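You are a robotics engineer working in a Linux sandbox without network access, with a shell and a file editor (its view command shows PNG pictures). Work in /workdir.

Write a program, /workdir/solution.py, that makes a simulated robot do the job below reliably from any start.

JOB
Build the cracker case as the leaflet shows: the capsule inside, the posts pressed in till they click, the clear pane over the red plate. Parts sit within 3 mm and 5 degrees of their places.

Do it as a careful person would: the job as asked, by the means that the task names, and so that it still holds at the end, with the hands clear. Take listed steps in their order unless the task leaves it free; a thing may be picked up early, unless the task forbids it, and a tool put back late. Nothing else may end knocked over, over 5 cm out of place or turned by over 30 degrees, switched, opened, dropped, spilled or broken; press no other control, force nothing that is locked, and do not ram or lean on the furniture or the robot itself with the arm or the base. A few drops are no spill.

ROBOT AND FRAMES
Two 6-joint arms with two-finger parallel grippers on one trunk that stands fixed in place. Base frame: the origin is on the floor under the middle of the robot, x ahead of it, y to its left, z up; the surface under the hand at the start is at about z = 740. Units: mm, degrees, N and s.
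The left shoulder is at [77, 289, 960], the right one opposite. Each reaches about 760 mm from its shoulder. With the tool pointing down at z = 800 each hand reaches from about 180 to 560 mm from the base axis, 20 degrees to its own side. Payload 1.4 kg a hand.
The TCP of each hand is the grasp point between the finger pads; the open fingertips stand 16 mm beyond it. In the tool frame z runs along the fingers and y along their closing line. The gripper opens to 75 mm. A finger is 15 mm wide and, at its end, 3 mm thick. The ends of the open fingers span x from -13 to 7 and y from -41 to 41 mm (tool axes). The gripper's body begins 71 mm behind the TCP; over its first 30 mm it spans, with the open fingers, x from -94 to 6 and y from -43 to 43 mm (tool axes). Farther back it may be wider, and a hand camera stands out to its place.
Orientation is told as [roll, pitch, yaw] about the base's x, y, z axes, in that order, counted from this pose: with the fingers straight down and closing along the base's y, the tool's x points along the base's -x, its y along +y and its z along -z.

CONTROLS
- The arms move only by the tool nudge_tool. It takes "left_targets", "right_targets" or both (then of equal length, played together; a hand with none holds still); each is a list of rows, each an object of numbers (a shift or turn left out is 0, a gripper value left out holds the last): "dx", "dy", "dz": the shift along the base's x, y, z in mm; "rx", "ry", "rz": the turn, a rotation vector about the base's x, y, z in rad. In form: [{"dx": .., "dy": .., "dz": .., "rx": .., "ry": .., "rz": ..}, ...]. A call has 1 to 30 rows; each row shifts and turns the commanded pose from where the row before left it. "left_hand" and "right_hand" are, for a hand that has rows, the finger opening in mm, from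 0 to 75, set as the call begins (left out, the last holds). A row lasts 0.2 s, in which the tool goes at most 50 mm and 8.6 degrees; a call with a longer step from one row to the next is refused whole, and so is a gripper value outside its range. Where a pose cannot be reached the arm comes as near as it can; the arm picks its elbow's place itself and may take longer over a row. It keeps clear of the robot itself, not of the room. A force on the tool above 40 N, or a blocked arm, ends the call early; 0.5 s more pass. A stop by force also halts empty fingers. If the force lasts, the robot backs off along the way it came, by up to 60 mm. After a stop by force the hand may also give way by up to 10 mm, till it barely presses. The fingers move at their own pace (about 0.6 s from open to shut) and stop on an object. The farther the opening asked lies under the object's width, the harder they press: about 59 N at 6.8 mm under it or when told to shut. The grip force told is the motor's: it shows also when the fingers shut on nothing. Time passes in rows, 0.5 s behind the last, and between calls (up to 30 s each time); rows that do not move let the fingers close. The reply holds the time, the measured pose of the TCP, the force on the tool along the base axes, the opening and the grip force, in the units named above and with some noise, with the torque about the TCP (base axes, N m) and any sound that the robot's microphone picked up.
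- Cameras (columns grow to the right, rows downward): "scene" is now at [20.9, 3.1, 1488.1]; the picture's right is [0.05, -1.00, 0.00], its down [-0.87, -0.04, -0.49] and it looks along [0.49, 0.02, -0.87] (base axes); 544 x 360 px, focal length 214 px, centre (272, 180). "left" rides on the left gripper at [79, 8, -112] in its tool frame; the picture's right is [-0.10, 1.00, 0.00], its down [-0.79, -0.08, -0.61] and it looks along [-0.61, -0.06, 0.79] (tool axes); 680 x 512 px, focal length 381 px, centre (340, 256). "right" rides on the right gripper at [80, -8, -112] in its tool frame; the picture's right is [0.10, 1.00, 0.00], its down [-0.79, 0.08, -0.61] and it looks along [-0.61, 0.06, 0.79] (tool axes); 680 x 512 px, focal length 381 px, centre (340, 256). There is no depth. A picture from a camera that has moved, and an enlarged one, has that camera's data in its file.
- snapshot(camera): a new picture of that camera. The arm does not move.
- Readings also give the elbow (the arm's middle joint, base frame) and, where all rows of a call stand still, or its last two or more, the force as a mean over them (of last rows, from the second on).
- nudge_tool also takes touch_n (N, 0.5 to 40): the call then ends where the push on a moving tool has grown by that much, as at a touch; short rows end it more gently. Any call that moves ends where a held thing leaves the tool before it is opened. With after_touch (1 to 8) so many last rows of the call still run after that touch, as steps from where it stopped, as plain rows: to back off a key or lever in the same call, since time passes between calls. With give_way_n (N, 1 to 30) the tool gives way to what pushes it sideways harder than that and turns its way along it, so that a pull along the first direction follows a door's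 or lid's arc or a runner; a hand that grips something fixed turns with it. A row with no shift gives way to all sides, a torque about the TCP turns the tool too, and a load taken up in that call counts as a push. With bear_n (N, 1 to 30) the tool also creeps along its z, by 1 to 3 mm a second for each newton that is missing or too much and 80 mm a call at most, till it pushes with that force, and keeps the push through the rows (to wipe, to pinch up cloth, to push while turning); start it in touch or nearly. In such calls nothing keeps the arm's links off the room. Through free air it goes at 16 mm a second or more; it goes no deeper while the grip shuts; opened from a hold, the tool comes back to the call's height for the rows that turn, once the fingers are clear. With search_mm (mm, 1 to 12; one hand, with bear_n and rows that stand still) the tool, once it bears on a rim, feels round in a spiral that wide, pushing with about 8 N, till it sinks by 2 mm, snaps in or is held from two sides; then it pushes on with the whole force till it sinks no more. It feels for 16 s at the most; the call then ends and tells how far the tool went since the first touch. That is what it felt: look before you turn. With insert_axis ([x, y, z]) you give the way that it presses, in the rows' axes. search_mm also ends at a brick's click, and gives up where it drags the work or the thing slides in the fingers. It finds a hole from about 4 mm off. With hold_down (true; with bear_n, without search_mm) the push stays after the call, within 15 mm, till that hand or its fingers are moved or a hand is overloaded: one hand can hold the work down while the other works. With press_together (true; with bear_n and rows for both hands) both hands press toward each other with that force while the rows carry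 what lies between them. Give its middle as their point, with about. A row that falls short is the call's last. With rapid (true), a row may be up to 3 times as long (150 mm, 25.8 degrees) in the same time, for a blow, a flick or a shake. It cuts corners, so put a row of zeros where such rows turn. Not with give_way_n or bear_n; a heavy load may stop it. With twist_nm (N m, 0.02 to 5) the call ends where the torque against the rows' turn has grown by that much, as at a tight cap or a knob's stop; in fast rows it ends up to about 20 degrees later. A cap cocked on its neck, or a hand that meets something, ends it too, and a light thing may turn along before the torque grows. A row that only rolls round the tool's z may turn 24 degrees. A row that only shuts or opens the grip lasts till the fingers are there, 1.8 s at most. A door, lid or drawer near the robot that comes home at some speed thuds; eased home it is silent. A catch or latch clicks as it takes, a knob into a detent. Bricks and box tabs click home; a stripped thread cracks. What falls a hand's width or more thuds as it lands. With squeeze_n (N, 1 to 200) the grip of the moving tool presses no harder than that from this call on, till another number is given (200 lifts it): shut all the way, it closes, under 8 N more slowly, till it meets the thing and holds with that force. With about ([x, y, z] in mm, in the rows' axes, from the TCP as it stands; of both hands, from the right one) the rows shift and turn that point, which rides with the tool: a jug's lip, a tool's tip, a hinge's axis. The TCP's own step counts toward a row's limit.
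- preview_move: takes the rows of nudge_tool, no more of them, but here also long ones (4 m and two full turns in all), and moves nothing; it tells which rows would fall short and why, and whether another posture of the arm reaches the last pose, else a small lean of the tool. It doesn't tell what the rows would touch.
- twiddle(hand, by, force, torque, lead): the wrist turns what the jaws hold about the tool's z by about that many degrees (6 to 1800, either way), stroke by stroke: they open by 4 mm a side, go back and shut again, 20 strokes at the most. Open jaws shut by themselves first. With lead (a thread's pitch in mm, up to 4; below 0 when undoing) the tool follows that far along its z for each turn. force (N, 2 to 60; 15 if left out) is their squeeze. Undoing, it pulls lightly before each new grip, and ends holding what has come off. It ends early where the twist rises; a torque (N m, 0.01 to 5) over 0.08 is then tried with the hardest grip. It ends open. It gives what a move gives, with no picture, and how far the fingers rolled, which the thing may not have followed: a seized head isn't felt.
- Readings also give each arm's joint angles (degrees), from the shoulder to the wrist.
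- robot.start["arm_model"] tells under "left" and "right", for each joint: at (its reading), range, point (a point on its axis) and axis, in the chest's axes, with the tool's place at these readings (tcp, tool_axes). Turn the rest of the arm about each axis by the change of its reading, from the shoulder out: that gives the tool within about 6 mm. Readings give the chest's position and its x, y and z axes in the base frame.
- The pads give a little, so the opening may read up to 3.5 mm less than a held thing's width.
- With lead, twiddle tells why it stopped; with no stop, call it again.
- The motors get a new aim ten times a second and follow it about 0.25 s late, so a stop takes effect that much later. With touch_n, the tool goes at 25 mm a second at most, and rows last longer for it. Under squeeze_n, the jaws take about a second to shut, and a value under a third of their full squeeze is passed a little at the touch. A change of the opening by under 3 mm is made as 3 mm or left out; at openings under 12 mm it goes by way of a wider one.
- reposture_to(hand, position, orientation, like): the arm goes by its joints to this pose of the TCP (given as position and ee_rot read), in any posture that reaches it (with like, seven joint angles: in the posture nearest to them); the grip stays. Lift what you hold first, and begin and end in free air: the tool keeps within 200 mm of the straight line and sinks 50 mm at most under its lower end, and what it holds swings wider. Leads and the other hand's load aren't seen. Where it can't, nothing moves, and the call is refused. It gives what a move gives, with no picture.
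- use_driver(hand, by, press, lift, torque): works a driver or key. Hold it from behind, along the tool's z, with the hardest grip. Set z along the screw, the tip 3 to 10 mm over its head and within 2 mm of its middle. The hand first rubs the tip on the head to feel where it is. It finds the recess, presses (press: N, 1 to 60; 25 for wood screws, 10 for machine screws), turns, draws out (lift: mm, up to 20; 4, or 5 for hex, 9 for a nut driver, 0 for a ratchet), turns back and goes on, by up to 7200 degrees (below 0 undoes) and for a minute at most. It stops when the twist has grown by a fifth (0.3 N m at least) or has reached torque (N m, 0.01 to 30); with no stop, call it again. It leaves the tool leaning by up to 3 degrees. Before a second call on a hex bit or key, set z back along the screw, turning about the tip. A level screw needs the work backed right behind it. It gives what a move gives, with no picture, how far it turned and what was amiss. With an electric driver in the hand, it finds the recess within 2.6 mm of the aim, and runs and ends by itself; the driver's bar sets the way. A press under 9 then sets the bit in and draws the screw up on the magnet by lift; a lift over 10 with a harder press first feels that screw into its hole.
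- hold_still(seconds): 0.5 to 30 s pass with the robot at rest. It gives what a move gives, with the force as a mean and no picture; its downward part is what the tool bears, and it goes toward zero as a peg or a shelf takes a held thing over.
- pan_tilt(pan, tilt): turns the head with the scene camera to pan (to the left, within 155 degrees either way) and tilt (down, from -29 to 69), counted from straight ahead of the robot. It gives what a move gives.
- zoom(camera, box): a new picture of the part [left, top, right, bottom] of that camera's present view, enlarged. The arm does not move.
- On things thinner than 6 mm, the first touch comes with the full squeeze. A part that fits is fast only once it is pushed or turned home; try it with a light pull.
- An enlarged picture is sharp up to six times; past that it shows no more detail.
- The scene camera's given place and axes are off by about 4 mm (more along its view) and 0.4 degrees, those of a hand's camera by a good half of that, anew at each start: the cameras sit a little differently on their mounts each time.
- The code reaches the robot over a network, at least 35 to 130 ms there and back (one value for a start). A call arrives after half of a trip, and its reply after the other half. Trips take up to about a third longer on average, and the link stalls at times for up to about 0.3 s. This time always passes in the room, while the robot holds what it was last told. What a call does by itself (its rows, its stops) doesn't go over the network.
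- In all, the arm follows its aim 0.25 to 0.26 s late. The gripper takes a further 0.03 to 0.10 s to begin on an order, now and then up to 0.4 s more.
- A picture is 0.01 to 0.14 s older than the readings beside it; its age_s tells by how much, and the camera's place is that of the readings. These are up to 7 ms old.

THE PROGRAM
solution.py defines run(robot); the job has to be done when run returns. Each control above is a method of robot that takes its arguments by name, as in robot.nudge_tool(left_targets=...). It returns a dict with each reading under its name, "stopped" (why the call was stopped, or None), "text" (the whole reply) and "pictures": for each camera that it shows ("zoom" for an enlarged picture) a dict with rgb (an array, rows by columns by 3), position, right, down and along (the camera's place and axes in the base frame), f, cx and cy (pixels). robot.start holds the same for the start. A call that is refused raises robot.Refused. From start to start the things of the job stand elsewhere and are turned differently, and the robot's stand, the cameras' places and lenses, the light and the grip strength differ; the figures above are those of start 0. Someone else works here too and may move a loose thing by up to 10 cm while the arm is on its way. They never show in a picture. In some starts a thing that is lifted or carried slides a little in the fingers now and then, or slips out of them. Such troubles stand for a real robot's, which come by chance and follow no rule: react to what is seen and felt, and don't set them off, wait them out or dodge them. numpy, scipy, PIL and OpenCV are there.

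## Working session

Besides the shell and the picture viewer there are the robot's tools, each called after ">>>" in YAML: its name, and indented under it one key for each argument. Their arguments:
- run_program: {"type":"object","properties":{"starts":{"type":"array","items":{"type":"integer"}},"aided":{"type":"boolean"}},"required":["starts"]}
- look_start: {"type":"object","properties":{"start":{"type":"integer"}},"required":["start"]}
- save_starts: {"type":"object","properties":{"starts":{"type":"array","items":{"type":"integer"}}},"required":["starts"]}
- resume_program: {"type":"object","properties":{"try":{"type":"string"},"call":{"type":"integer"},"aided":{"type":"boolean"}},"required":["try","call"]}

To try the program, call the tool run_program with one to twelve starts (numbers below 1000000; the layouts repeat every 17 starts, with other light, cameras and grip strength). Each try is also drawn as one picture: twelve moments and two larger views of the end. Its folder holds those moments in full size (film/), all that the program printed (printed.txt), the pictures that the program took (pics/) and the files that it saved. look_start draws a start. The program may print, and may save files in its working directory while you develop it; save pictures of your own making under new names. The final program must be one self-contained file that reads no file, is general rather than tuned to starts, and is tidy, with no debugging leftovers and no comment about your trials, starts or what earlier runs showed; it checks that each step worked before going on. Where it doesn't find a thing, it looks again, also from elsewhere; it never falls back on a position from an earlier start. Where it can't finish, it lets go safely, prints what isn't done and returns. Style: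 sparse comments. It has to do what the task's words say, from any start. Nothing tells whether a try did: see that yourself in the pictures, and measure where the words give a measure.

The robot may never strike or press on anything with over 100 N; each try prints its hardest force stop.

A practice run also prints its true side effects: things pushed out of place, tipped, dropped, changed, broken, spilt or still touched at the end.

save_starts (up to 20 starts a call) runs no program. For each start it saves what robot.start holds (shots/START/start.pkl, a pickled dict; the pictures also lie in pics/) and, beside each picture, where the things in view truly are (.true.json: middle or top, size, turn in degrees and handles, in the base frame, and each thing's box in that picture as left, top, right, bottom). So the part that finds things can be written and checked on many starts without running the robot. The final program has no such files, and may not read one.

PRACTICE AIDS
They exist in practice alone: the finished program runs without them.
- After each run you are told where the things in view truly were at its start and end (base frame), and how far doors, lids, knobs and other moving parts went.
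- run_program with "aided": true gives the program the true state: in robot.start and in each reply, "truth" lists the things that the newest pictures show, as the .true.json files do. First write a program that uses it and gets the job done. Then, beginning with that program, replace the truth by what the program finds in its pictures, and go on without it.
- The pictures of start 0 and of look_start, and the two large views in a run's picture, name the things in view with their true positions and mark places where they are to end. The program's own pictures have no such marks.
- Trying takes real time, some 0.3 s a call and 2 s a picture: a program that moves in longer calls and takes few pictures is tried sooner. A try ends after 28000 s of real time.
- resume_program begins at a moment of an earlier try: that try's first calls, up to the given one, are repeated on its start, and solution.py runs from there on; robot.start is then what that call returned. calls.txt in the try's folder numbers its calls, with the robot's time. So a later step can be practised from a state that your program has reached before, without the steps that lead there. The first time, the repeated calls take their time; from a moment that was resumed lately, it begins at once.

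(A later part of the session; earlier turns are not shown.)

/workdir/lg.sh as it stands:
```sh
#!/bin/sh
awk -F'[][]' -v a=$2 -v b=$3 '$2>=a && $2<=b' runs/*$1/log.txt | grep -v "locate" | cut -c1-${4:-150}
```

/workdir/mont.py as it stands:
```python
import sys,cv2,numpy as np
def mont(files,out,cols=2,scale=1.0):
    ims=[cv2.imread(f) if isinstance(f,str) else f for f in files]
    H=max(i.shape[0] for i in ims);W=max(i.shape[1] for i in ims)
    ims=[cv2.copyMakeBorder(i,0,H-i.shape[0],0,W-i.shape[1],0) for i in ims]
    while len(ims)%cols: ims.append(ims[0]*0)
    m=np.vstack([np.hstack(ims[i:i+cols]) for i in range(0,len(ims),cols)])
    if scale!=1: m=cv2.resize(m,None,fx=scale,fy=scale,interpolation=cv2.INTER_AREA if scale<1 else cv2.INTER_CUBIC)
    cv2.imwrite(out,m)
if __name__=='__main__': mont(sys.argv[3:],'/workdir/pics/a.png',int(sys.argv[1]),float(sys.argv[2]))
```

```bash
cd /workdir; ./lg.sh 024_start57 246 257 170; ./lg.sh 024_start57 345 362 170 | grep -v "fit "; f=$(./lg.sh 024_start57 256 256 | grep "fit " | tail -1 | awk '{printf "%03d",$3}'); python3 mont.py 2 1 runs/024_start57/fits/${f}_0.jpg runs/024_start57/fits/${f}_1.jpg
```

```text
[247] watch 5.235929503111796 300.0 50.0 280.0 29.41258573938609
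[250] fit 92 0.3s  plin:0.75/0.75 <he plinth 2.7mm 0.5d> pane:0.82/0.81 <lear pane 2.8mm 0.6d> <left hand 1.9mm 0.7d> <ight hand 3.0mm 0.6d>
[250] fit 93 0.4s  plin:0.75/0.75 <he plinth 2.6mm 0.5d> pane:0.83/0.82 <lear pane 6.2mm 0.9d> <left hand 2.0mm 0.7d>
[250] ends [ 56.6   1.8  16.6 -70.8   0.7  28.3] [1.1 5.3 0.5] [-0.4 -4.5 -3.1]
[253] fit 94 0.4s  plin:0.78/0.76 pane:0.87/0.83 <lear pane 1.6mm 0.1d>
[253] line_up [0.4 2.2 0.5] [ 0.6 -0.2  0.4] inhand [ -0.5   0.2 117.8] jaws [-0.6 -0.2  0. ]
[256] fit 95 0.4s  plin:0.84/0.81 pane:0.87/0.86 <lear pane 1.1mm 0.2d> <ight hand 1.2mm 0.2d>
[256] ends [ 64.1  -3.9  -5.9 -62.8  -3.3  10.8] [-0.6  7.5 -0.2] [ 0.4 -1.4 -2.4]
[346] ends [ 63.3  -3.  -10.8 -63.7  -1.6   5.5] [-0.4  7.3 -0.6] [ 0.1  2.5 -0.8]
[349] ends [ 63.4  -2.4 -15.5 -64.2  -2.2  -4.9] [-0.4  4.7 -0.1] [-0.8 -2.8 -0.8]
[352] ends [ 63.2  -2.  -28.9 -64.8  -2.4 -27.9] [-0.4  0.4  0.2] [-1.2 -3.1 -1.7]
[356] ends [  64.3   -1.4 -129.1  -63.7   -2.2 -129. ] [-0.5  0.   0.3] [-1.7 -1.2  3.2]
[361] placed the clear pane [ 0.4 -0.3  0.1  0.3 -0.   0.4]
[361] == checkpoint set_pane sim 587 real 1059
[361] choose [1.6] (0,) 0
[361] take the top frame left tilt 10 [-68.   0.  23.] place [  0.    0.  118.5   0.    0.   90. ]
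```

View /workdir/pics/a.png

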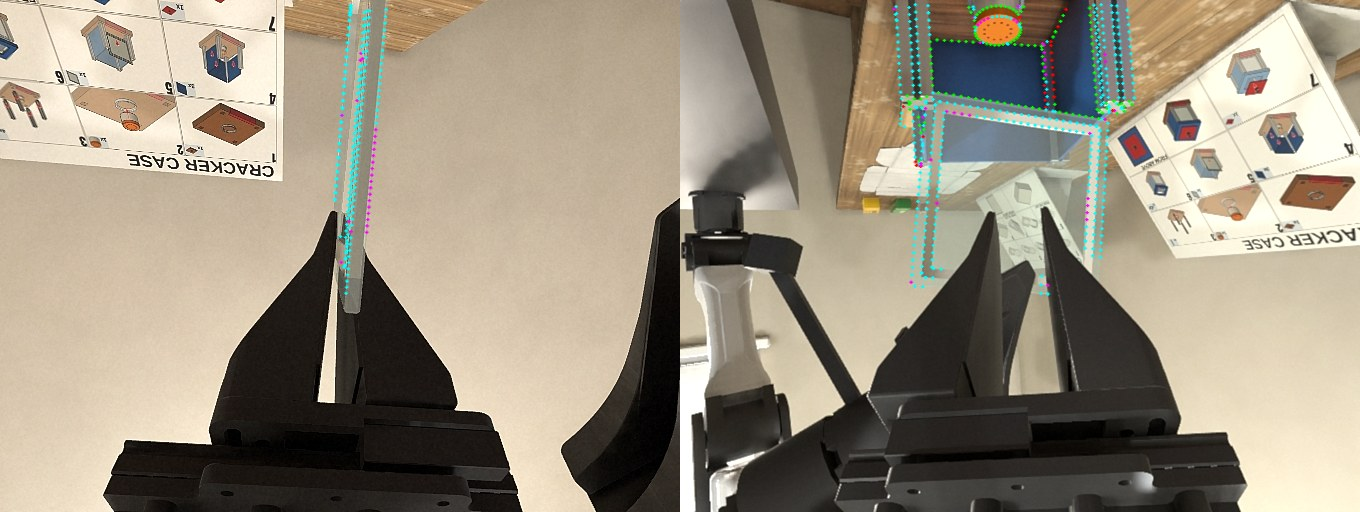

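```bash
cd /workdir; ./lg.sh 024_start59 268 277; echo; ./lg.sh 024_start61 299 345 120| grep -v "fit .*[0-9]s  $" | grep -v "fit [0-9]* 0.[0-9]s  <\|line_up"; echo; ./lg.sh 024_start62 255 275 | grep -v "fit "; grep entered runs/024_start62/log.txt | cut -c1-60; echo; grep "choose\|FAIL\|rack\|plinth \[\|off goal" runs/024_start64/log.txt | tail -14 | cut -c1-150
```

```text
[269] fit 93 0.1s  fram:0.87/0.84
[270] at grasp [ 1.8  0.7 -0.1 -0.1  0.1 -0. ]
[271] width 35.6
[273] watch 2.1801885033796946 75.0 38.0 280.0 47.745982347890944
[276] fit 94 0.6s  plin:0.39/0.28 <he plinth 1.2mm 0.4d> caps:0.33/0.15 fram:0.91/0.92 <top frame 5.8mm 0.4d> post:0.53/0.33 post:0.19/0.20 post:0.27/
[276] fit 95 0.7s  plin:0.39/0.29 <he plinth 1.4mm 0.4d> caps:0.33/0.15 fram:0.91/0.92 <top frame 6.0mm 0.4d> post:0.19/0.20 post:0.27/0.22 <left hand
[276] FAILED set_cover the plinth is not seen where it was

[299] fit 110 0.5s  plin:0.89/0.87 fram:0.91/0.89 <top frame 1.3mm 1.0d> <left hand 1.4mm 0.4d>
[299] placed the top frame [-0.1 -1.2 -0.6 -0.3  0.2  0.9]
[299] == checkpoint set_cover sim 485 real 857
[299] choose [1.8] (0,) 0
[299] take the lid left tilt 40 [ 0.  0. 32.] place [  0.    0.  131.5  -0.   -0.  -90. ]
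[301] RESYNC left [ 0.2  0.9 -0.7 -0.4 -0.3 -0.4] [-0.1 -1.1  0.  -0.6 -0.3 -0. ]
[303] fit 111 0.1s  lid:0.88/0.83 <the lid 2.3mm 0.8d> <left hand 9.1mm 0.7d>
[305] fit 112 0.1s  lid:0.86/0.82 <the lid 1.1mm 0.0d> <left hand 1.5mm 0.2d>
[309] at grasp [-12.9  -3.8  -7.1   0.6  -1.8  -0.3]
[309] FAILED set_cover the hand does not get to the lid
[317] fit 114 0.1s 
[317] fit 116 0.1s 
[317] fit 117 0.1s 
[317] fit 118 0.0s  lid:0.94/0.94 <the lid 5.7mm 1.4d>
[317] fit 119 0.0s  lid:0.95/0.97 <the lid 4.0mm 0.9d>
[317] fit 120 0.0s  lid:0.95/0.97 <the lid 3.8mm 0.5d>
[317] fit 121 0.0s  lid:0.95/0.97 <the lid 3.8mm 0.5d>
[317] fit 122 0.0s  lid:0.94/0.94 <the lid 3.5mm 1.0d>
[318] fit 123 0.3s  lid:0.89/0.86 <the lid 4.1mm 0.4d>
[318] choose [1.8] (0,) 0
[318] take the lid left tilt 40 [ 0.  0. 32.] place [  0.    0.  131.5  -0.   -0.  -90. ]
[319] RESYNC left [-0.1  1.1 -0.7 -0.1  0.4  0.3] [-0.1 -0.9 -0.2 -0.3 -0.3 -0. ]
[321] fit 124 0.1s  lid:0.90/0.86 <the lid 1.6mm 1.3d>
[324] at grasp [-9.3 -2.8 -4.9  0.1 -1.1 -0.2]
[324] FAILED set_cover the hand does not get to the lid
[332] fit 125 0.1s 
[332] fit 126 0.1s 
[332] fit 128 0.1s 
[332] fit 129 0.1s 
[332] fit 130 0.0s  lid:0.94/0.94 <the lid 4.3mm 1.4d>
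[332] fit 131 0.0s  lid:0.94/0.94 <the lid 3.6mm 1.0d>
[332] fit 132 0.0s  lid:0.95/0.97 <the lid 3.7mm 0.9d>
[332] fit 133 0.0s  lid:0.94/0.94 <the lid 3.6mm 0.9d>
[332] fit 134 0.0s  lid:0.95/0.97 <the lid 3.9mm 1.3d>
[333] fit 135 0.3s  lid:0.84/0.82 <the lid 3.5mm 0.2d>
[333] choose [1.8] (0,) 0
[333] take the lid left tilt 40 [ 0.  0. 32.] place [  0.    0.  131.5  -0.   -0.  -90. ]
[335] fit 136 0.1s  lid:0.89/0.85 <the lid 1.6mm 1.4d>
[337] fit 137 0.1s  lid:0.88/0.85
[340] at grasp [-3.8 -1.2 -2.8  0.1 -0.2 -0.3]
[341] width 24.5
[343] watch 2.597223080288037 15.0 50.0 280.0 39.75829043149487

[255] watch 3.0406609105963316 285.0 50.0 280.0 35.68092800901651
[258] ends [ 56.1   1.8  18.4 -71.1   0.6  32. ] [0.4 6.1 0.5] [ 1.4 -0.3 -0.6]
[261] line_up [ 1.7  0.6 -0.7] [ 0.2 -0.1  0.1] inhand [  2.2  -0.1 118.3] jaws [-0.3 -0.1  0.2]
[264] ends [ 63.6  -1.1  -6.  -63.2   0.2  11.1] [-0.3  7.7 -0.6] [ 0.7  0.2 -2. ]
[267] ends [ 63.1  -1.3 -16.9 -64.5  -0.8  -7.2] [-0.4  4.4 -0.2] [ 0.6 -0.1 -1.4]
[270] ends [ 63.6  -1.4 -29.3 -64.4  -1.2 -28.5] [-0.   0.4 -0.1] [-0.4 -2.4 -1.3]
[274] ends [  64.5   -1.1 -100.6  -63.5   -1.1 -100.6] [-0.5 -0.  -0. ] [0.5 1.2 1.4]
[274] FAILED set_pane the clear pane does not go down
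[24] entered -0.3626996669183882 [ 0.5 -0.6  4.2]
[60] entered 0.7063169338380249 [ 0.8 -0.8  8.2]
[75] entered 2.020298585393448 [-0.5 -1.6  7.2]
[95] entered 0.940962901595185 [ 0.7 -0.4  5.7]
[117] entered 13.15234845324926 [ 0.8  0.  11.3]
[121] entered 13.297834431696856 [ 0.4 -0.7 12.8]
[127] entered 13.182665719190481 [ 1.6  1.6 13.2]
[137] entered 1.5800770774055763 [-1.  -2.9  5.2]
[335] entered -0.20908893356192948 [0.3 0.2 3.1]
[358] entered 0.6395268233949309 [0.1 1.9 1.1]

[97] choose [0.2] (0,) 0
[123] rack [  0.   -9.5   0.   -0.    0.  -20. ]
[123] rack grasp right 1.8481025730545284 -67.27455563660887 16.0
[135] rack off goal [-1.  -2.7 -0.1 -0.1 -0.1  1. ]
[135] == checkpoint draw_rack sim 216 real 358
[135] choose [1.7 3.3 6.  1.9 3.4 6.  2.5 3.4 6. ] (0, 2, 1) 0
[165] choose [ 3.4 40.   3.5 40. ] (0, 1) 0
[199] choose [40.] (0,) 0
[199] FAILED set_pane a blue pane is out of reach
[208] locate the plinth [6.  7.5 5.6 7.5 3.7 6.6 3.7 6.1]
[210] choose [5.4] (0,) 0
[250] choose [1.4] (0,) 0
[283] choose [1.9] (0,) 0
[309] choose [0.9] (0,) 0
```

```bash
cd /workdir; ls; wc -l src/*.py full.py ex.py; cat mk.sh full.py ex.py ed.py sm.sh lg.sh
```

```text
__pycache__
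chk.py
dbg.py
ed.py
ex.py
full.py
kin0.py
kinmod.py
lg.sh
mk.sh
mont.py
montage.py
off.py
pics
pl.py
rect.py
runs
shots
sm.sh
solution.py
src
src_019
start0
sw.pkl
t.py
t2.py
tb.py
tb2.py
truth.py
tw.py
  241 src/a_geometry.py
  278 src/b_vision.py
  264 src/c_arm.py
   99 src/d_find.py
   45 src/dev0.py
  241 src/e_plan.py
  239 src/f_bench.py
  354 src/g_job.py
   39 src/kin.py
   93 src/z_dev.py
   10 full.py
   22 ex.py
 1925 total
#!/bin/sh
cd /workdir; cat src/[a-h]_*.py src/z_dev.py ${1:-ex.py} > solution.py; python3 -m py_compile solution.py && (python3 -m pyflakes solution.py 2>/dev/null | head)

def run(robot):
    robot = Spy(robot)
    j = Job(robot)
    try:
        j.build()
    except Failed as e:
        print('not done:', e, 'stage', getattr(j, 'stage', 0))
        j.picture(None)
    pickle.dump(LOG, open('log.pkl', 'wb'))

def run(robot):
    robot=Spy(robot)
    j=Job(robot); L,R=j.arms
    for a in j.arms: a.resync(); j.park(a)
    rng=np.random.default_rng(0)
    out=[]
    n=0
    while n<150:
        q=np.array([rng.uniform(-120,-55),rng.uniform(-35,35),rng.uniform(70,140),rng.uniform(30,85),rng.uniform(-70,70),rng.uniform(-100,100)])
        b=arm_balls(1,q,30); T=links(1,q)[6]
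        d=(np.hypot(b[:,0],b[:,1])-b[:,3]); k=d.argmin()
        low=(b[:,2]-b[:,3]).min()
        if not (0<d[k]<130) or low<930: continue
        n+=1
        q1=q.copy(); q1[0]=-20
        poses=[links(1,x)[6] for x in np.vstack([np.linspace(L.told,q1,5)[1:],np.linspace(q1,q,16)[1:]])]
        rows=[];aim=L.aim
        for p in poses:
            rows.append(dict(zip(ROW_KEYS,map(float,np.r_[p[:3,3]-aim[:3,3],Rotation.from_matrix(p[:3,:3]@aim[:3,:3].T).as_rotvec()])))); aim=p
        t=robot.r.preview_move(left_targets=rows)['text']
        say('%4.0f'%d[k],k,b[k,:3],q,t[:260].replace('\n',' '))
def sub(path, old, new, count=1):
    path='/workdir/src/'+path
    s=open(path).read(); assert old in s, (path, old); open(path,'w').write(s.replace(old,new,count))
def cut(path, start, end, new):
    path='/workdir/src/'+path
    s=open(path).read(); i=s.index(start); j=s.index(end,i+1) if end else len(s); open(path,'w').write(s[:i]+new+s[j:])
#!/bin/sh
# summary of unusual events in runs
for d in "$@"; do echo "== $d"; grep -h "FAILED\|RESYNC\|HELD\|LOST\|  \* \|ASTRAY" $d/log.txt | cut -c1-190; grep -h "placed the top\|placed the lid" $d/log.txt | cut -c1-70 | tr '\n' ' '; echo "line_ups $(grep -c line_up $d/log.txt) entered $(grep -c entered $d/log.txt) ends $(grep -c ends $d/log.txt) press $(grep -c press $d/log.txt)"; done
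#!/bin/sh
awk -F'[][]' -v a=$2 -v b=$3 '$2>=a && $2<=b' runs/*$1/log.txt | grep -v "locate" | cut -c1-${4:-150}
```

```bash
cd /workdir; cat src/a_*.py src/b_*.py
```

```text
"""Builds the cracker case: capsule, posts, panes, top frame, lid.

Models of the parts are fitted to the edges in the pictures of all three cameras. The fits place the
parts, and they teach each arm how far it truly is from its readings. Lengths in mm, angles in degrees.
"""
import functools
import itertools

import cv2
import numpy as np
from scipy.linalg import block_diag
from scipy.spatial import ConvexHull
from scipy.spatial.distance import cdist
from scipy.spatial.transform import Rotation

TABLE = 740.0
PLINTH_HEIGHT = 24.0
SOCKET = 70.0
POST_HEIGHT = 130.0
TENON = 14.0
PANE = 128.0
SKIRT = 11.5
PLUG = 7.0
DOWN = np.diag([-1.0, 1.0, -1.0, 1.0])


class Failed(Exception):
    """A step did not work."""


class Stopped(Failed):
    """The robot ended a move early."""


# ---------------------------------------------------------------- poses

def shift(x=0.0, y=0.0, z=0.0):
    T = np.zeros(np.broadcast(x, y, z).shape + (4, 4)) + np.eye(4)
    T[..., 0, 3], T[..., 1, 3], T[..., 2, 3] = x, y, z
    return T


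def turn(axis, degrees):
    i, j = {'x': (1, 2), 'y': (2, 0), 'z': (0, 1)}[axis]
    T = np.zeros(np.shape(degrees) + (4, 4)) + np.eye(4)
    T[..., i, i] = T[..., j, j] = np.cos(np.radians(degrees))
    T[..., j, i] = np.sin(np.radians(degrees))
    T[..., i, j] = -T[..., j, i]
    return T


def flat(x, y, z, yaw):
    return shift(x, y, z) @ turn('z', yaw)


def raised(pose, height):
    return shift(z=height) @ pose


def pointing(yaw, tilt=0.0):
    """The tool pointing down, its fingers swung forward by tilt, then turned by yaw."""
    return turn('z', yaw) @ turn('y', -tilt) @ DOWN


def yaw_of(T):
    return float(np.degrees(np.arctan2(T[1, 0], T[0, 0])))


def lean_of(T):
    return float(np.degrees(np.arccos(np.clip(T[2, 2], -1, 1))))


def wrap(angle, period=360.0):
    return (angle + period / 2) % period - period / 2


def inv(T):
    return np.linalg.inv(T)


def apply(T, points):
    points = np.asarray(points, float)
    if T.ndim == 2:
        return points @ T[:3, :3].T + T[:3, 3]
    return points @ np.swapaxes(T[..., :3, :3], -1, -2) + T[..., None, :3, 3]


def exp6(d):
    T = shift(*d[:3])
    T[:3, :3] = Rotation.from_rotvec(d[3:], degrees=True).as_matrix()
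    return T


def log6(T):
    return np.r_[T[:3, 3], Rotation.from_matrix(T[:3, :3]).as_rotvec(degrees=True)]


def apart(A, B):
    d = log6(inv(A) @ B)
    return np.linalg.norm(d[:3]), np.linalg.norm(d[3:])


def between(A, B, count):
    """Poses on the straight way from A to B, B being the last."""
    d = log6(inv(A) @ B)
    return np.array([A @ exp6(d * (k + 1) / count) for k in range(count)])


def grid(*axes):
    return [a.ravel().astype(float) for a in np.meshgrid(*axes, indexing='ij')]


# ---------------------------------------------------------------- shapes

# Shades against the table's: logarithms of brightness, of red over green and of blue over green.
COLOURS = dict(wood=(0, 0, 0), plinth=(-0.04, 0.11, 0), hole=(-0.55, 0.03, 0.1), red=(-0.09, 0.8, 0.16),
               blue=(-0.1, -0.5, 0.57), orange=(0.06, 0.3, -0.33), white=(0.22, -0.16, 0.21),
               metal=(-0.1, -0.03, 0.05), holder=(-0.07, 0, -0.05), black=(-0.27, -0.12, 0.23),
               glass=(0.05, -0.1, 0.1), robot=(-0.3, -0.15, 0.25))
SPREADS = dict(wood=(0.16, 0.055, 0.1), plinth=(0.2, 0.06, 0.1), red=(0.35, 0.33, 0.3), blue=(0.4, 0.27, 0.25),
               orange=(0.25, 0.15, 0.27), white=(0.2, 0.085, 0.11))
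PAINT = {name: i for i, name in enumerate(COLOURS)}


class Shape:
    """Convex solids, each given as (corners, paint) or (corners, paint, paint of the top).

    bounds are boxes that hold the solids. marks are (points, paint, weight): where that paint shows,
    or with a weight below zero, where it doesn't.
    """

    def __init__(self, solids, bounds=None, marks=()):
        self.marks = marks
        self.bounds = np.array([(c.min(0), c.max(0)) for c in bounds or [solid[0] for solid in solids]])
        planes, paints, owner, edges = [], [], [], []
        for k, (corners, paint, *top) in enumerate(solids):
            hull = ConvexHull(corners).equations
            hull = hull[np.unique(np.round(hull, 3) + 0.0, axis=0, return_index=True)[1]]
            on = (np.abs(corners @ hull[:, :3].T + hull[:, 3]) < 0.01).astype(int)
            edges += [corners[pair] for pair in np.argwhere(np.triu(on @ on.T >= 2, 1))]
            planes += list(hull)
            paints += [PAINT[top[0] if top and plane[2] > 0.9 else paint] for plane in hull]
            owner += [k] * len(hull)
        self.planes, self.paints, self.owner, self.edges = map(np.array, (planes, paints, owner, edges))
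        self.starts = np.flatnonzero(np.diff(self.owner, prepend=-1))
        self.corners = np.vstack([solid[0] for solid in solids])
        self.middle = (self.corners.min(0) + self.corners.max(0)) / 2
        self.radius = np.linalg.norm(self.corners - self.middle, axis=1).max()

    def hit(self, origin, rays):
        """Depth of the first hit of each ray, and the plane that it hits."""
        slope = rays @ self.planes[:, :3].T
        slope[np.abs(slope) < 1e-9] = 1e-9
        t = -(self.planes[:, :3] @ origin + self.planes[:, 3]) / slope
        entering = np.where(slope < 0, t, -np.inf)
        near = np.maximum.reduceat(entering, self.starts, axis=1)
        far = np.minimum.reduceat(np.where(slope > 0, t, np.inf), self.starts, axis=1)
        near[(near > far) | (near < 20)] = np.inf
        first = near.argmin(1)
        return near.min(1), np.where(self.owner == first[:, None], entering, -np.inf).argmax(1)


def box(x, y, z):
    spans = [s if isinstance(s, tuple) else (-s, s) for s in (x, y, z)]
    return np.array(list(itertools.product(*spans)), float)


def drum(radius, z, sides=32):
    a = np.arange(sides) * 2 * np.pi / sides
    return np.array([(radius * np.cos(t), radius * np.sin(t), h) for t in a for h in z])


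def around(corners, count=4):
    return [apply(turn('z', k * 360 / count), corners) for k in range(count)]


def ring(inner, outer, z, count=24):
    c, s = np.cos(np.pi / count), np.sin(np.pi / count)
    return around(np.array([(r * c, r * s * k, h) for r in (inner, outer) for k in (-1, 1) for h in z]), count)


def square(half, z, count=4):
    return np.vstack(around(np.c_[np.full(count, half), np.linspace(-half, half, count, False), np.full(count, z)]))


def spots(x, y, z):
    return np.array(grid(x, y, z)).T


def painted(solids, *paints):
    return [(corners, *paints) for corners in solids]


@functools.cache
def hand_shape(opening, side):
    """Fingers, slide, barrel, wrist and camera of a gripper, in its tool frame."""
    solids = []
    for s in (-1, 1):
        def cut(z, back, thick):
            return [(x, s * (opening / 2 + y), z) for x in (back, 7) for y in (0, thick)]
        solids += [np.array(cut(16, -9, 3) + cut(-14, -37, 8)), np.array(cut(-14, -37, 8) + cut(-48, -70, 28))]
    wide = max(52.0, opening / 2 + 28)
    solids += [box((-94, 8), wide, (-88, -48)), drum(31, (-150, -88), 8) - (44, 0, 0),
               box((-15, 85), (8 * side - 6, 8 * side + 6), (-130, -116)),
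               box((70, 102), (8 * side - 14, 8 * side + 14), (-137, -105))]
    return Shape(painted(solids, 'robot'))


# The plinth's frame lies on its top face, with the red plate toward -y; a post's at its shoulder;
# a pane's in the middle of its lower edge; the others' in the middle of their undersides.
PLINTH = Shape([(box(90, 90, (-PLINTH_HEIGHT, 0)), 'plinth'), (box(52, (-92, -78), (-PLINTH_HEIGHT + 1, 0.3)), 'red')]
               + painted(around(box(6.6, 6.6, (-1, 0.05)) + (SOCKET, SOCKET, 0)), 'hole')
               + painted(ring(21.2, 25.2, (3, 7)), 'white'),
               [box(90, (-92, 90), (-PLINTH_HEIGHT, 0)), box(22, 22, (0, 7))],
               [(np.vstack([square(83, 0, 5), square(45, 0, 2)]), 'plinth', 1), (square(100, 0, 5), 'plinth', -1),
                (drum(23.2, [7], 12), 'white', 0.7), (drum(32, [7], 12), 'white', -0.7),
                (spots(range(-40, 41, 20), -85, 0), 'red', 0.7), (spots(range(-40, 41, 20), -70, 0), 'red', -0.7)])
POST = Shape(painted(around(box((2, 10), (2, 10), (0, POST_HEIGHT))) + [box(5, 5, (0, POST_HEIGHT))], 'metal', 'white')
             + [(np.vstack([box(6, 6, (2 - TENON, 0)), square(4, -TENON, 1)]), 'black')],
             [box(10, 10, (0, POST_HEIGHT)), box(6, 6, (-TENON, 0))],
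             [(square(5, POST_HEIGHT, 1), 'white', 1), (square(17, POST_HEIGHT, 2), 'white', -1)])
BLUE_PANE = Shape([(box(PANE / 2, 1.5, (0, PANE)), 'blue')], None,
                  [(spots((-57, -20, 20, 57), 0, (95, 120)), 'blue', 1), (spots((-73, 73), 0, (120, 138)), 'blue', -0.7)])
CLEAR_PANE = Shape(painted([box(58, 1.7, (z, z + 6)) for z in (6, 116)] + [box((x, x + 6), 1.7, (6, 122)) for x in (-58, 52)], 'metal')
                   + [(box(PANE / 2, 1.5, (0, PANE)), 'glass')], [box(PANE / 2, 1.5, (0, PANE))],
                   [(spots((-50, -20, 20, 50), 0, 120), 'white', 1), (spots((-50, -20, 20, 50), 0, 120), 'blue', -1)])
CAPSULE = Shape([(drum(20, (0, 23)), 'white'), (drum(20.5, (23, 32)), 'orange')], [box(19, 19, (0, 32))],
                [(drum(17, [32], 8), 'orange', 1), (drum(31, [32], 8), 'orange', -1)])
FRAME = Shape(painted(around(box((50, 86), 86, (SKIRT, 20))) + around(box((83, 86), 86, (0, SKIRT))), 'blue'),
              around(box((50, 86), 86, (0, 20))),
              [(np.vstack([square(57, 20), square(80, 20)]), 'blue', 1), (np.vstack([square(36, 20), square(100, 20)]), 'blue', -1)])
LID = Shape([(box(59, 59, (PLUG, 11)), 'red'), (np.vstack([box(48.5, 48.5, (2, PLUG)), square(46.5, 0, 1)]), 'red'),
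             (np.vstack([drum(11, [11], 24), drum(13, [33], 24), drum(10, [37], 24)]), 'black')],
            [box(59, 59, (0, 11)), box(10, 10, (11, 37))], [(square(53, 11), 'red', 1), (square(68, 11), 'red', -1)])
POST_SLOTS = (-78, -26, 26, 78)
POST_HOLDER = Shape([(box(105, 28, (0, 22)), 'holder')] + [(box(6.6, 6.6, (21, 22.05)) + (x, 0, 0), 'hole') for x in POST_SLOTS],
                    [box(105, 28, (0, 22))])
PANE_SLOTS = (-67.5, -22.5, 22.5, 67.5)
PANE_HOLDER = Shape(painted([box(60, 90, (0, 10))] + [box(50, (y + a, y + b), (10, 34)) for y in PANE_SLOTS
                                                     for a, b in ((-10, -2), (2, 10))], 'holder'),
                    [box(60, 90, (0, 10)), box(50, 77.5, (10, 34))])


# ---------------------------------------------------------------- fitting models to pictures

FEATURES = np.array([[1 / 3, 1, 0], [1 / 3, -1, -1], [1 / 3, 0, 1]], np.float32) * np.float32([0.5, 1, 1])
SHADES = np.array(list(COLOURS.values()))


class Node:
    """A pose relative to a parent, with its uncertainty along and about its own axes."""

    def __init__(self, T, sigma=0.0, parent=None, shape=None, name=''):
        self.parent, self.shape, self.name = parent, shape, name
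        self.put(T, sigma)

    def put(self, T, sigma):
        self.T = T.copy()
        sigma = np.ravel(sigma).astype(float)
        self.cov = np.diag(np.repeat(sigma, 6 // len(sigma)) ** 2 + 1e-8)

    def loosen(self, sigma, frame=np.eye(4)):
        """Adds uncertainty along and about the axes of a frame that is given in the node's own."""
        sigma, R = np.ravel(sigma).astype(float), frame[:3, :3]
        root = np.block([[R, np.radians(np.cross(frame[:3, 3], R.T).T)], [0 * R, R]]) * np.repeat(sigma, 6 // len(sigma))
        self.cov = self.cov + root @ root.T

    def attach(self, parent, sigma):
        pose = self.pose
        self.parent = parent
        self.put(inv(parent.pose) @ pose if parent else pose, sigma)

    @property
    def pose(self):
        return self.parent.pose @ self.T if self.parent else self.T

    @property
    def at(self):
        return self.pose[:3, 3]

    def chain(self):
        return [self] + (self.parent.chain() if self.parent else [])


class View:
    """A picture and the node of the camera that took it."""

    def __init__(self, picture, camera):
        self.rgb, self.camera, self.f = np.ascontiguousarray(picture['rgb'][:, :, :3]), camera, float(picture['f'])
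        self.centre = np.array([picture['cx'], picture['cy']]) - 0.5
        self.size = np.array(self.rgb.shape[1::-1])

    def smooth(self):
        return cv2.GaussianBlur(self.rgb.astype(np.float32), (0, 0), 0.7)

    def shades(self):
        return np.log(self.smooth + 20) @ FEATURES

    def project(self, points):
        p = apply(inv(self.camera.pose), points)
        return p[..., :2] / np.maximum(p[..., 2:], 1.0) * self.f + self.centre

    def inside(self, pixels, margin=0):
        return ((pixels > margin) & (pixels < self.size - 1 - margin)).all(-1)

    def rays(self, pixels):
        d = (np.asarray(pixels, float) - self.centre) / self.f
        return np.concatenate([d, np.ones_like(d[..., :1])], -1) @ self.camera.pose[:3, :3].T

    def on_plane(self, pixels, z):
        rays = self.rays(pixels)
        return self.camera.at + rays * (z - self.camera.at[2]) / rays[..., 2:]

    def cast(self, pixels, bodies):
        """Depth, paint and normal of what the model shows at these pixels."""
        rays, origin = self.rays(pixels), self.camera.at
        depth, paint, normal = np.full(len(rays), np.inf), np.zeros(len(rays), int), np.zeros((len(rays), 3))
        unit = rays / np.linalg.norm(rays, axis=1, keepdims=True)
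        for body in bodies:
            T, shape = body.pose, body.shape
            to_middle = apply(T, shape.middle) - origin
            near = np.flatnonzero(to_middle @ to_middle - (unit @ to_middle) ** 2 < shape.radius ** 2)
            if len(near):
                t, plane = shape.hit(apply(inv(T), origin), rays[near] @ T[:3, :3])
                closer = t < depth[near]
                near, plane = near[closer], plane[closer]
                depth[near], paint[near] = t[closer], shape.paints[plane]
                normal[near] = shape.planes[plane, :3] @ T[:3, :3].T
        return depth, paint, normal


class Edges:
    """Points along the edges of one body that a view should show."""

    def __init__(self, view, body, scene, spacing=7.0):
        self.view, self.body = view, body
        T, edges = body.pose, body.shape.edges
        to_camera = inv(view.camera.pose) @ T
        ends = apply(to_camera, edges)
        length = np.linalg.norm(np.diff(view.project(apply(T, edges)), axis=1)[:, 0], axis=1)
        count = np.where((ends[..., 2].max(1) > 25) & (length > 2), np.clip(length // spacing, 1, 120), 0).astype(int)
        edge = np.repeat(np.arange(len(edges)), count)
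        along = (np.arange(len(edge)) - np.repeat(np.cumsum(count) - count, count) + 0.5) / count[edge]
        direction = edges[edge, 1] - edges[edge, 0]
        points = edges[edge, 0] + direction * along[:, None]
        depth = apply(to_camera, points)[:, 2]
        pixels = view.project(apply(T, points))
        keep = view.inside(pixels, 4) & (depth > 25)
        edge, direction, points, depth, pixels = (a[keep] for a in (edge, direction, points, depth, pixels))
        tangent = view.project(apply(T, points + direction * 0.01)) - pixels
        normal = tangent[:, ::-1] * (1, -1) / (np.linalg.norm(tangent, axis=1, keepdims=True) + 1e-12)
        rays = np.vstack([pixels + normal * k for k in (-0.05, 0.05, -1.8, 1.8)])
        d, paint, facing = (a.reshape(4, len(pixels), *a.shape[1:]) for a in view.cast(rays, scene))
        touches = np.abs(d[:2] - depth) < 1.0
        same = touches.all(0) & (paint[0] == paint[1]) & ((facing[0] * facing[1]).sum(1) > 0.9)
        keep = touches.any(0) & (d[:2].min(0) > depth - 1.0) & ~same & (paint != PAINT['robot']).all(0)
        self.points, self.normal, self.pixels, self.depth, edge = (a[keep] for a in (points, normal, pixels, depth, edge))
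        step = (SHADES[paint[1]] - SHADES[paint[0]])[keep]
        size = np.linalg.norm(step, axis=1)
        self.known = (size > 0.3) & ((paint[0] == paint[2]) & (paint[1] == paint[3]))[keep]
        self.step = step / np.maximum(size, 0.3)[:, None]
        self.full = np.where(self.known, np.clip(0.4 * size, 0.12, 0.3), 0.09)
        self.trust = np.where(self.known, 1.0, 0.4) / np.sqrt(np.maximum(np.bincount(edge)[edge] / 3, 1))

    def __len__(self):
        return len(self.points)

    def response(self, change):
        """How well changes of shade across the points (points, ..., 3) match the expected ones; 1 is good."""
        shape = (-1,) + (1,) * (change.ndim - 2)
        signed = (change * self.step.reshape(shape + (3,))).sum(-1)
        plain = np.sqrt((change * change).sum(-1))
        return np.where(self.known.reshape(shape), signed, plain) / self.full.reshape(shape)

    def search(self, reach):
        """Finds up to four edges in the picture within reach of each point."""
        s = np.arange(-reach - 4, reach + 5, dtype=float)
        n = self.normal[:, None]
        grid = self.pixels[:, None] + n * s[:, None]
        profile = np.mean([cv2.remap(self.view.smooth, (grid + k * n[..., ::-1] * (1, -1)).astype(np.float32), None,
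                                     cv2.INTER_LINEAR, borderMode=cv2.BORDER_REPLICATE) for k in (-2, -1, 0, 1, 2)], 0)
        shade = np.log(profile + 20) @ FEATURES
        r = self.response(shade[:, 2:] - shade[:, :-2]) * 1.6
        peak = np.where((r[:, 3:-3] >= r[:, 2:-4]) & (r[:, 3:-3] > r[:, 4:-2]), r[:, 3:-3], 0)
        best = np.argsort(-peak, axis=1)[:, :4]
        rows = np.arange(len(peak))[:, None]
        strength = peak[rows, best]
        self.strength = np.clip(strength - 0.3, 0, 1) * np.sqrt(np.maximum(strength, 0) / (strength[:, :1] + 1e-6))
        slope = np.linalg.norm(profile[:, 2:] - profile[:, :-2], axis=2)
        best = best + 3
        best += np.argmax([slope[rows, best + k] for k in (-1, 0, 1)], 0) - 1
        a, b, c = (slope[rows, best + k] for k in (-1, 0, 1))
        self.offset = s[1:-1][best] + np.clip((a - c) / np.minimum(2 * (a - 2 * b + c), -1e-6), -0.6, 0.6)

    def misfit(self):
        now = self.view.project(apply(self.body.pose, self.points))
        return self.offset - ((now - self.pixels) * self.normal).sum(1)[:, None]

    def slack(self):
        return np.hypot(0.45, 0.12 * self.view.f / self.depth)

    def matched(self):
        near = np.abs(self.misfit()) < 2.5 * self.slack()[:, None]
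        return np.minimum(2 * (self.strength * near).max(1), 1)

    def jacobian(self, nodes):
        """Pixels (points, 2) that the points move for each freedom of the nodes."""
        camera, world = self.view.camera.pose, apply(self.body.pose, self.points)
        p = apply(inv(camera), world)
        g = (camera[:3, :2].T - (p[:, :2] / p[:, 2:])[..., None] * camera[:3, 2]) * (self.view.f / p[:, 2])[:, None, None]
        J = np.zeros((len(p), 2, 6 * len(nodes)))
        moves, sees = self.body.chain(), self.view.camera.chain()
        for k, node in enumerate(nodes):
            sign = (node in moves) - (node in sees)
            if sign:
                T = node.pose
                J[..., 6 * k:6 * k + 3] = sign * g @ T[:3, :3]
                J[..., 6 * k + 3:6 * k + 6] = sign * np.radians(np.cross((world - T[:3, 3])[:, None], g) @ T[:3, :3])
        return J


def visible_edges(views, bodies, scene, spacing=7.0):
    return [e for e in (Edges(v, b, scene, spacing) for v in views for b in bodies) if len(e)]


def scatter(views, bodies, scene, node, rng):
    """The step of a node, within its uncertainty, that brings the bodies' edges onto those of the pictures."""
    groups = visible_edges(views, bodies, scene, 14.0)
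    if not groups:
        return np.zeros(6)
    root = np.linalg.cholesky(node.cov)
    slopes = [(e.jacobian([node]) @ root).astype(np.float32) for e in groups]
    motion = np.vstack(slopes).reshape(-1, 6)
    metric = motion.T @ motion / len(motion)
    total = sum(e.trust.sum() for e in groups)
    tries = np.vstack([np.zeros(6), rng.normal(size=(900, 6)) * 1.3])
    widest = np.clip(np.sqrt(np.trace(metric)) / 3, 2, 9)
    for blur in np.geomspace(widest, 1.2, 5):
        images = {view: cv2.GaussianBlur(view.shades, (0, 0), blur) for view in views}
        score = -0.003 * total * (tries ** 2).sum(1)
        for e, J in zip(groups, slopes):
            at = e.pixels[:, None].astype(np.float32) + (J @ tries.T.astype(np.float32)).transpose(0, 2, 1)
            across = (e.normal[:, None] * blur * 1.2).astype(np.float32)
            change = np.subtract(*(cv2.remap(images[e.view], at + k * across, None, cv2.INTER_LINEAR,
                                             borderMode=cv2.BORDER_REPLICATE) for k in (1, -1)))
            r = np.clip(e.response(change) * 0.6, -0.5, 1)
            score += (e.trust * np.where(e.known, 1, 0.6 / blur ** 0.5)) @ r
        leaders = []
        for i in np.argsort(-score)[:200]:
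            if len(leaders) < 8 and all((tries[i] - o) @ metric @ (tries[i] - o) > (0.5 * blur) ** 2 for o in leaders):
                leaders.append(tries[i])
        spread = np.linalg.cholesky(np.linalg.inv(metric / (0.45 * blur) ** 2 + np.eye(6) * 2))
        tries = np.vstack([leaders, np.repeat(leaders, 50, 0) + rng.normal(size=(50 * len(leaders), 6)) @ spread.T])
    return root @ tries[0]


def fit(views, bodies, scene, nodes, rough=(), reach=7):
    """Moves the nodes till the bodies' edges lie on those of the views, and narrows their uncertainty.

    rough lists (views, bodies, node) for nodes that have to be searched for first. Returns, for each
    body, the share of its edges that were found and how much edge there was to find.
    """
    priors = [node.T.copy() for node in nodes]
    belief = np.zeros((6 * len(nodes),) * 2)
    for k, node in enumerate(nodes):
        belief[6 * k:6 * k + 6, 6 * k:6 * k + 6] = np.linalg.inv(node.cov)
    rng = np.random.default_rng(0)
    for some, guides, node in rough:
        node.T = node.T @ exp6(scatter(some, guides, scene, node, rng))
    groups, H = [], belief
    for widths in ((reach / 2, reach / 3, reach / 4), (reach / 4, reach / 7, 0, 0, 0)):
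        groups = visible_edges(views, bodies, scene)
        for e in groups:
            e.search(int(max(4, 2.2 * widths[0])))
            e.slopes = np.einsum('ni,nij->nj', e.normal, e.jacobian(nodes))
        for width in widths:
            H = belief.copy()
            pull = -belief @ np.concatenate([log6(inv(T) @ node.T) for T, node in zip(priors, nodes)])
            for e in groups:
                r, sigma = e.misfit(), np.hypot(e.slack(), width)[:, None]
                w = e.strength * np.exp(-0.5 * (r / (1.3 * sigma)) ** 2)
                w *= e.trust[:, None] / (w.sum(1, keepdims=True) + 0.15) / sigma ** 2
                H += e.slopes.T @ (e.slopes * w.sum(1)[:, None])
                pull += e.slopes.T @ (w * r).sum(1)
            for node, step in zip(nodes, np.linalg.solve(H, pull).reshape(-1, 6)):
                node.T = node.T @ exp6(step)
    cov = np.linalg.inv(H)
    for k, node in enumerate(nodes):
        node.cov = cov[6 * k:6 * k + 6, 6 * k:6 * k + 6]
    return Match(groups, nodes, cov)


class Match:
    """The outcome of a fit."""

    def __init__(self, groups, nodes, cov):
        self.groups, self.nodes, self.cov = groups, nodes, cov
        self.found = [e.matched() for e in groups]

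    def tally(self, body=None, camera=None):
        pairs = [(e.trust, found) for e, found in zip(self.groups, self.found)
                 if (body is None or body in e.body.chain()) and camera in (None, e.view.camera)]
        return sum(t @ f for t, f in pairs), sum(t.sum() for t, _ in pairs)

    def share(self, body=None, camera=None):
        found, total = self.tally(body, camera)
        return found / (total + 1.0)

    def weakest(self, body):
        """The share of a body's edges that were found, in the level direction in which it is least."""
        ways = np.array([(1, 0), (0.7, 0.7), (0, 1), (-0.7, 0.7)]).T
        k, found, total = 6 * self.nodes.index(body), 0.0, 0.0
        for e, matched in zip(self.groups, self.found):
            if body in e.body.chain():
                weight = (e.slopes[:, k:k + 2] @ ways * (e.depth / e.view.f)[:, None]) ** 2 * e.trust[:, None]
                found, total = found + matched @ weight, total + weight.sum(0)
        return float(np.min((found + 0.25) / (total + 0.5)))
```

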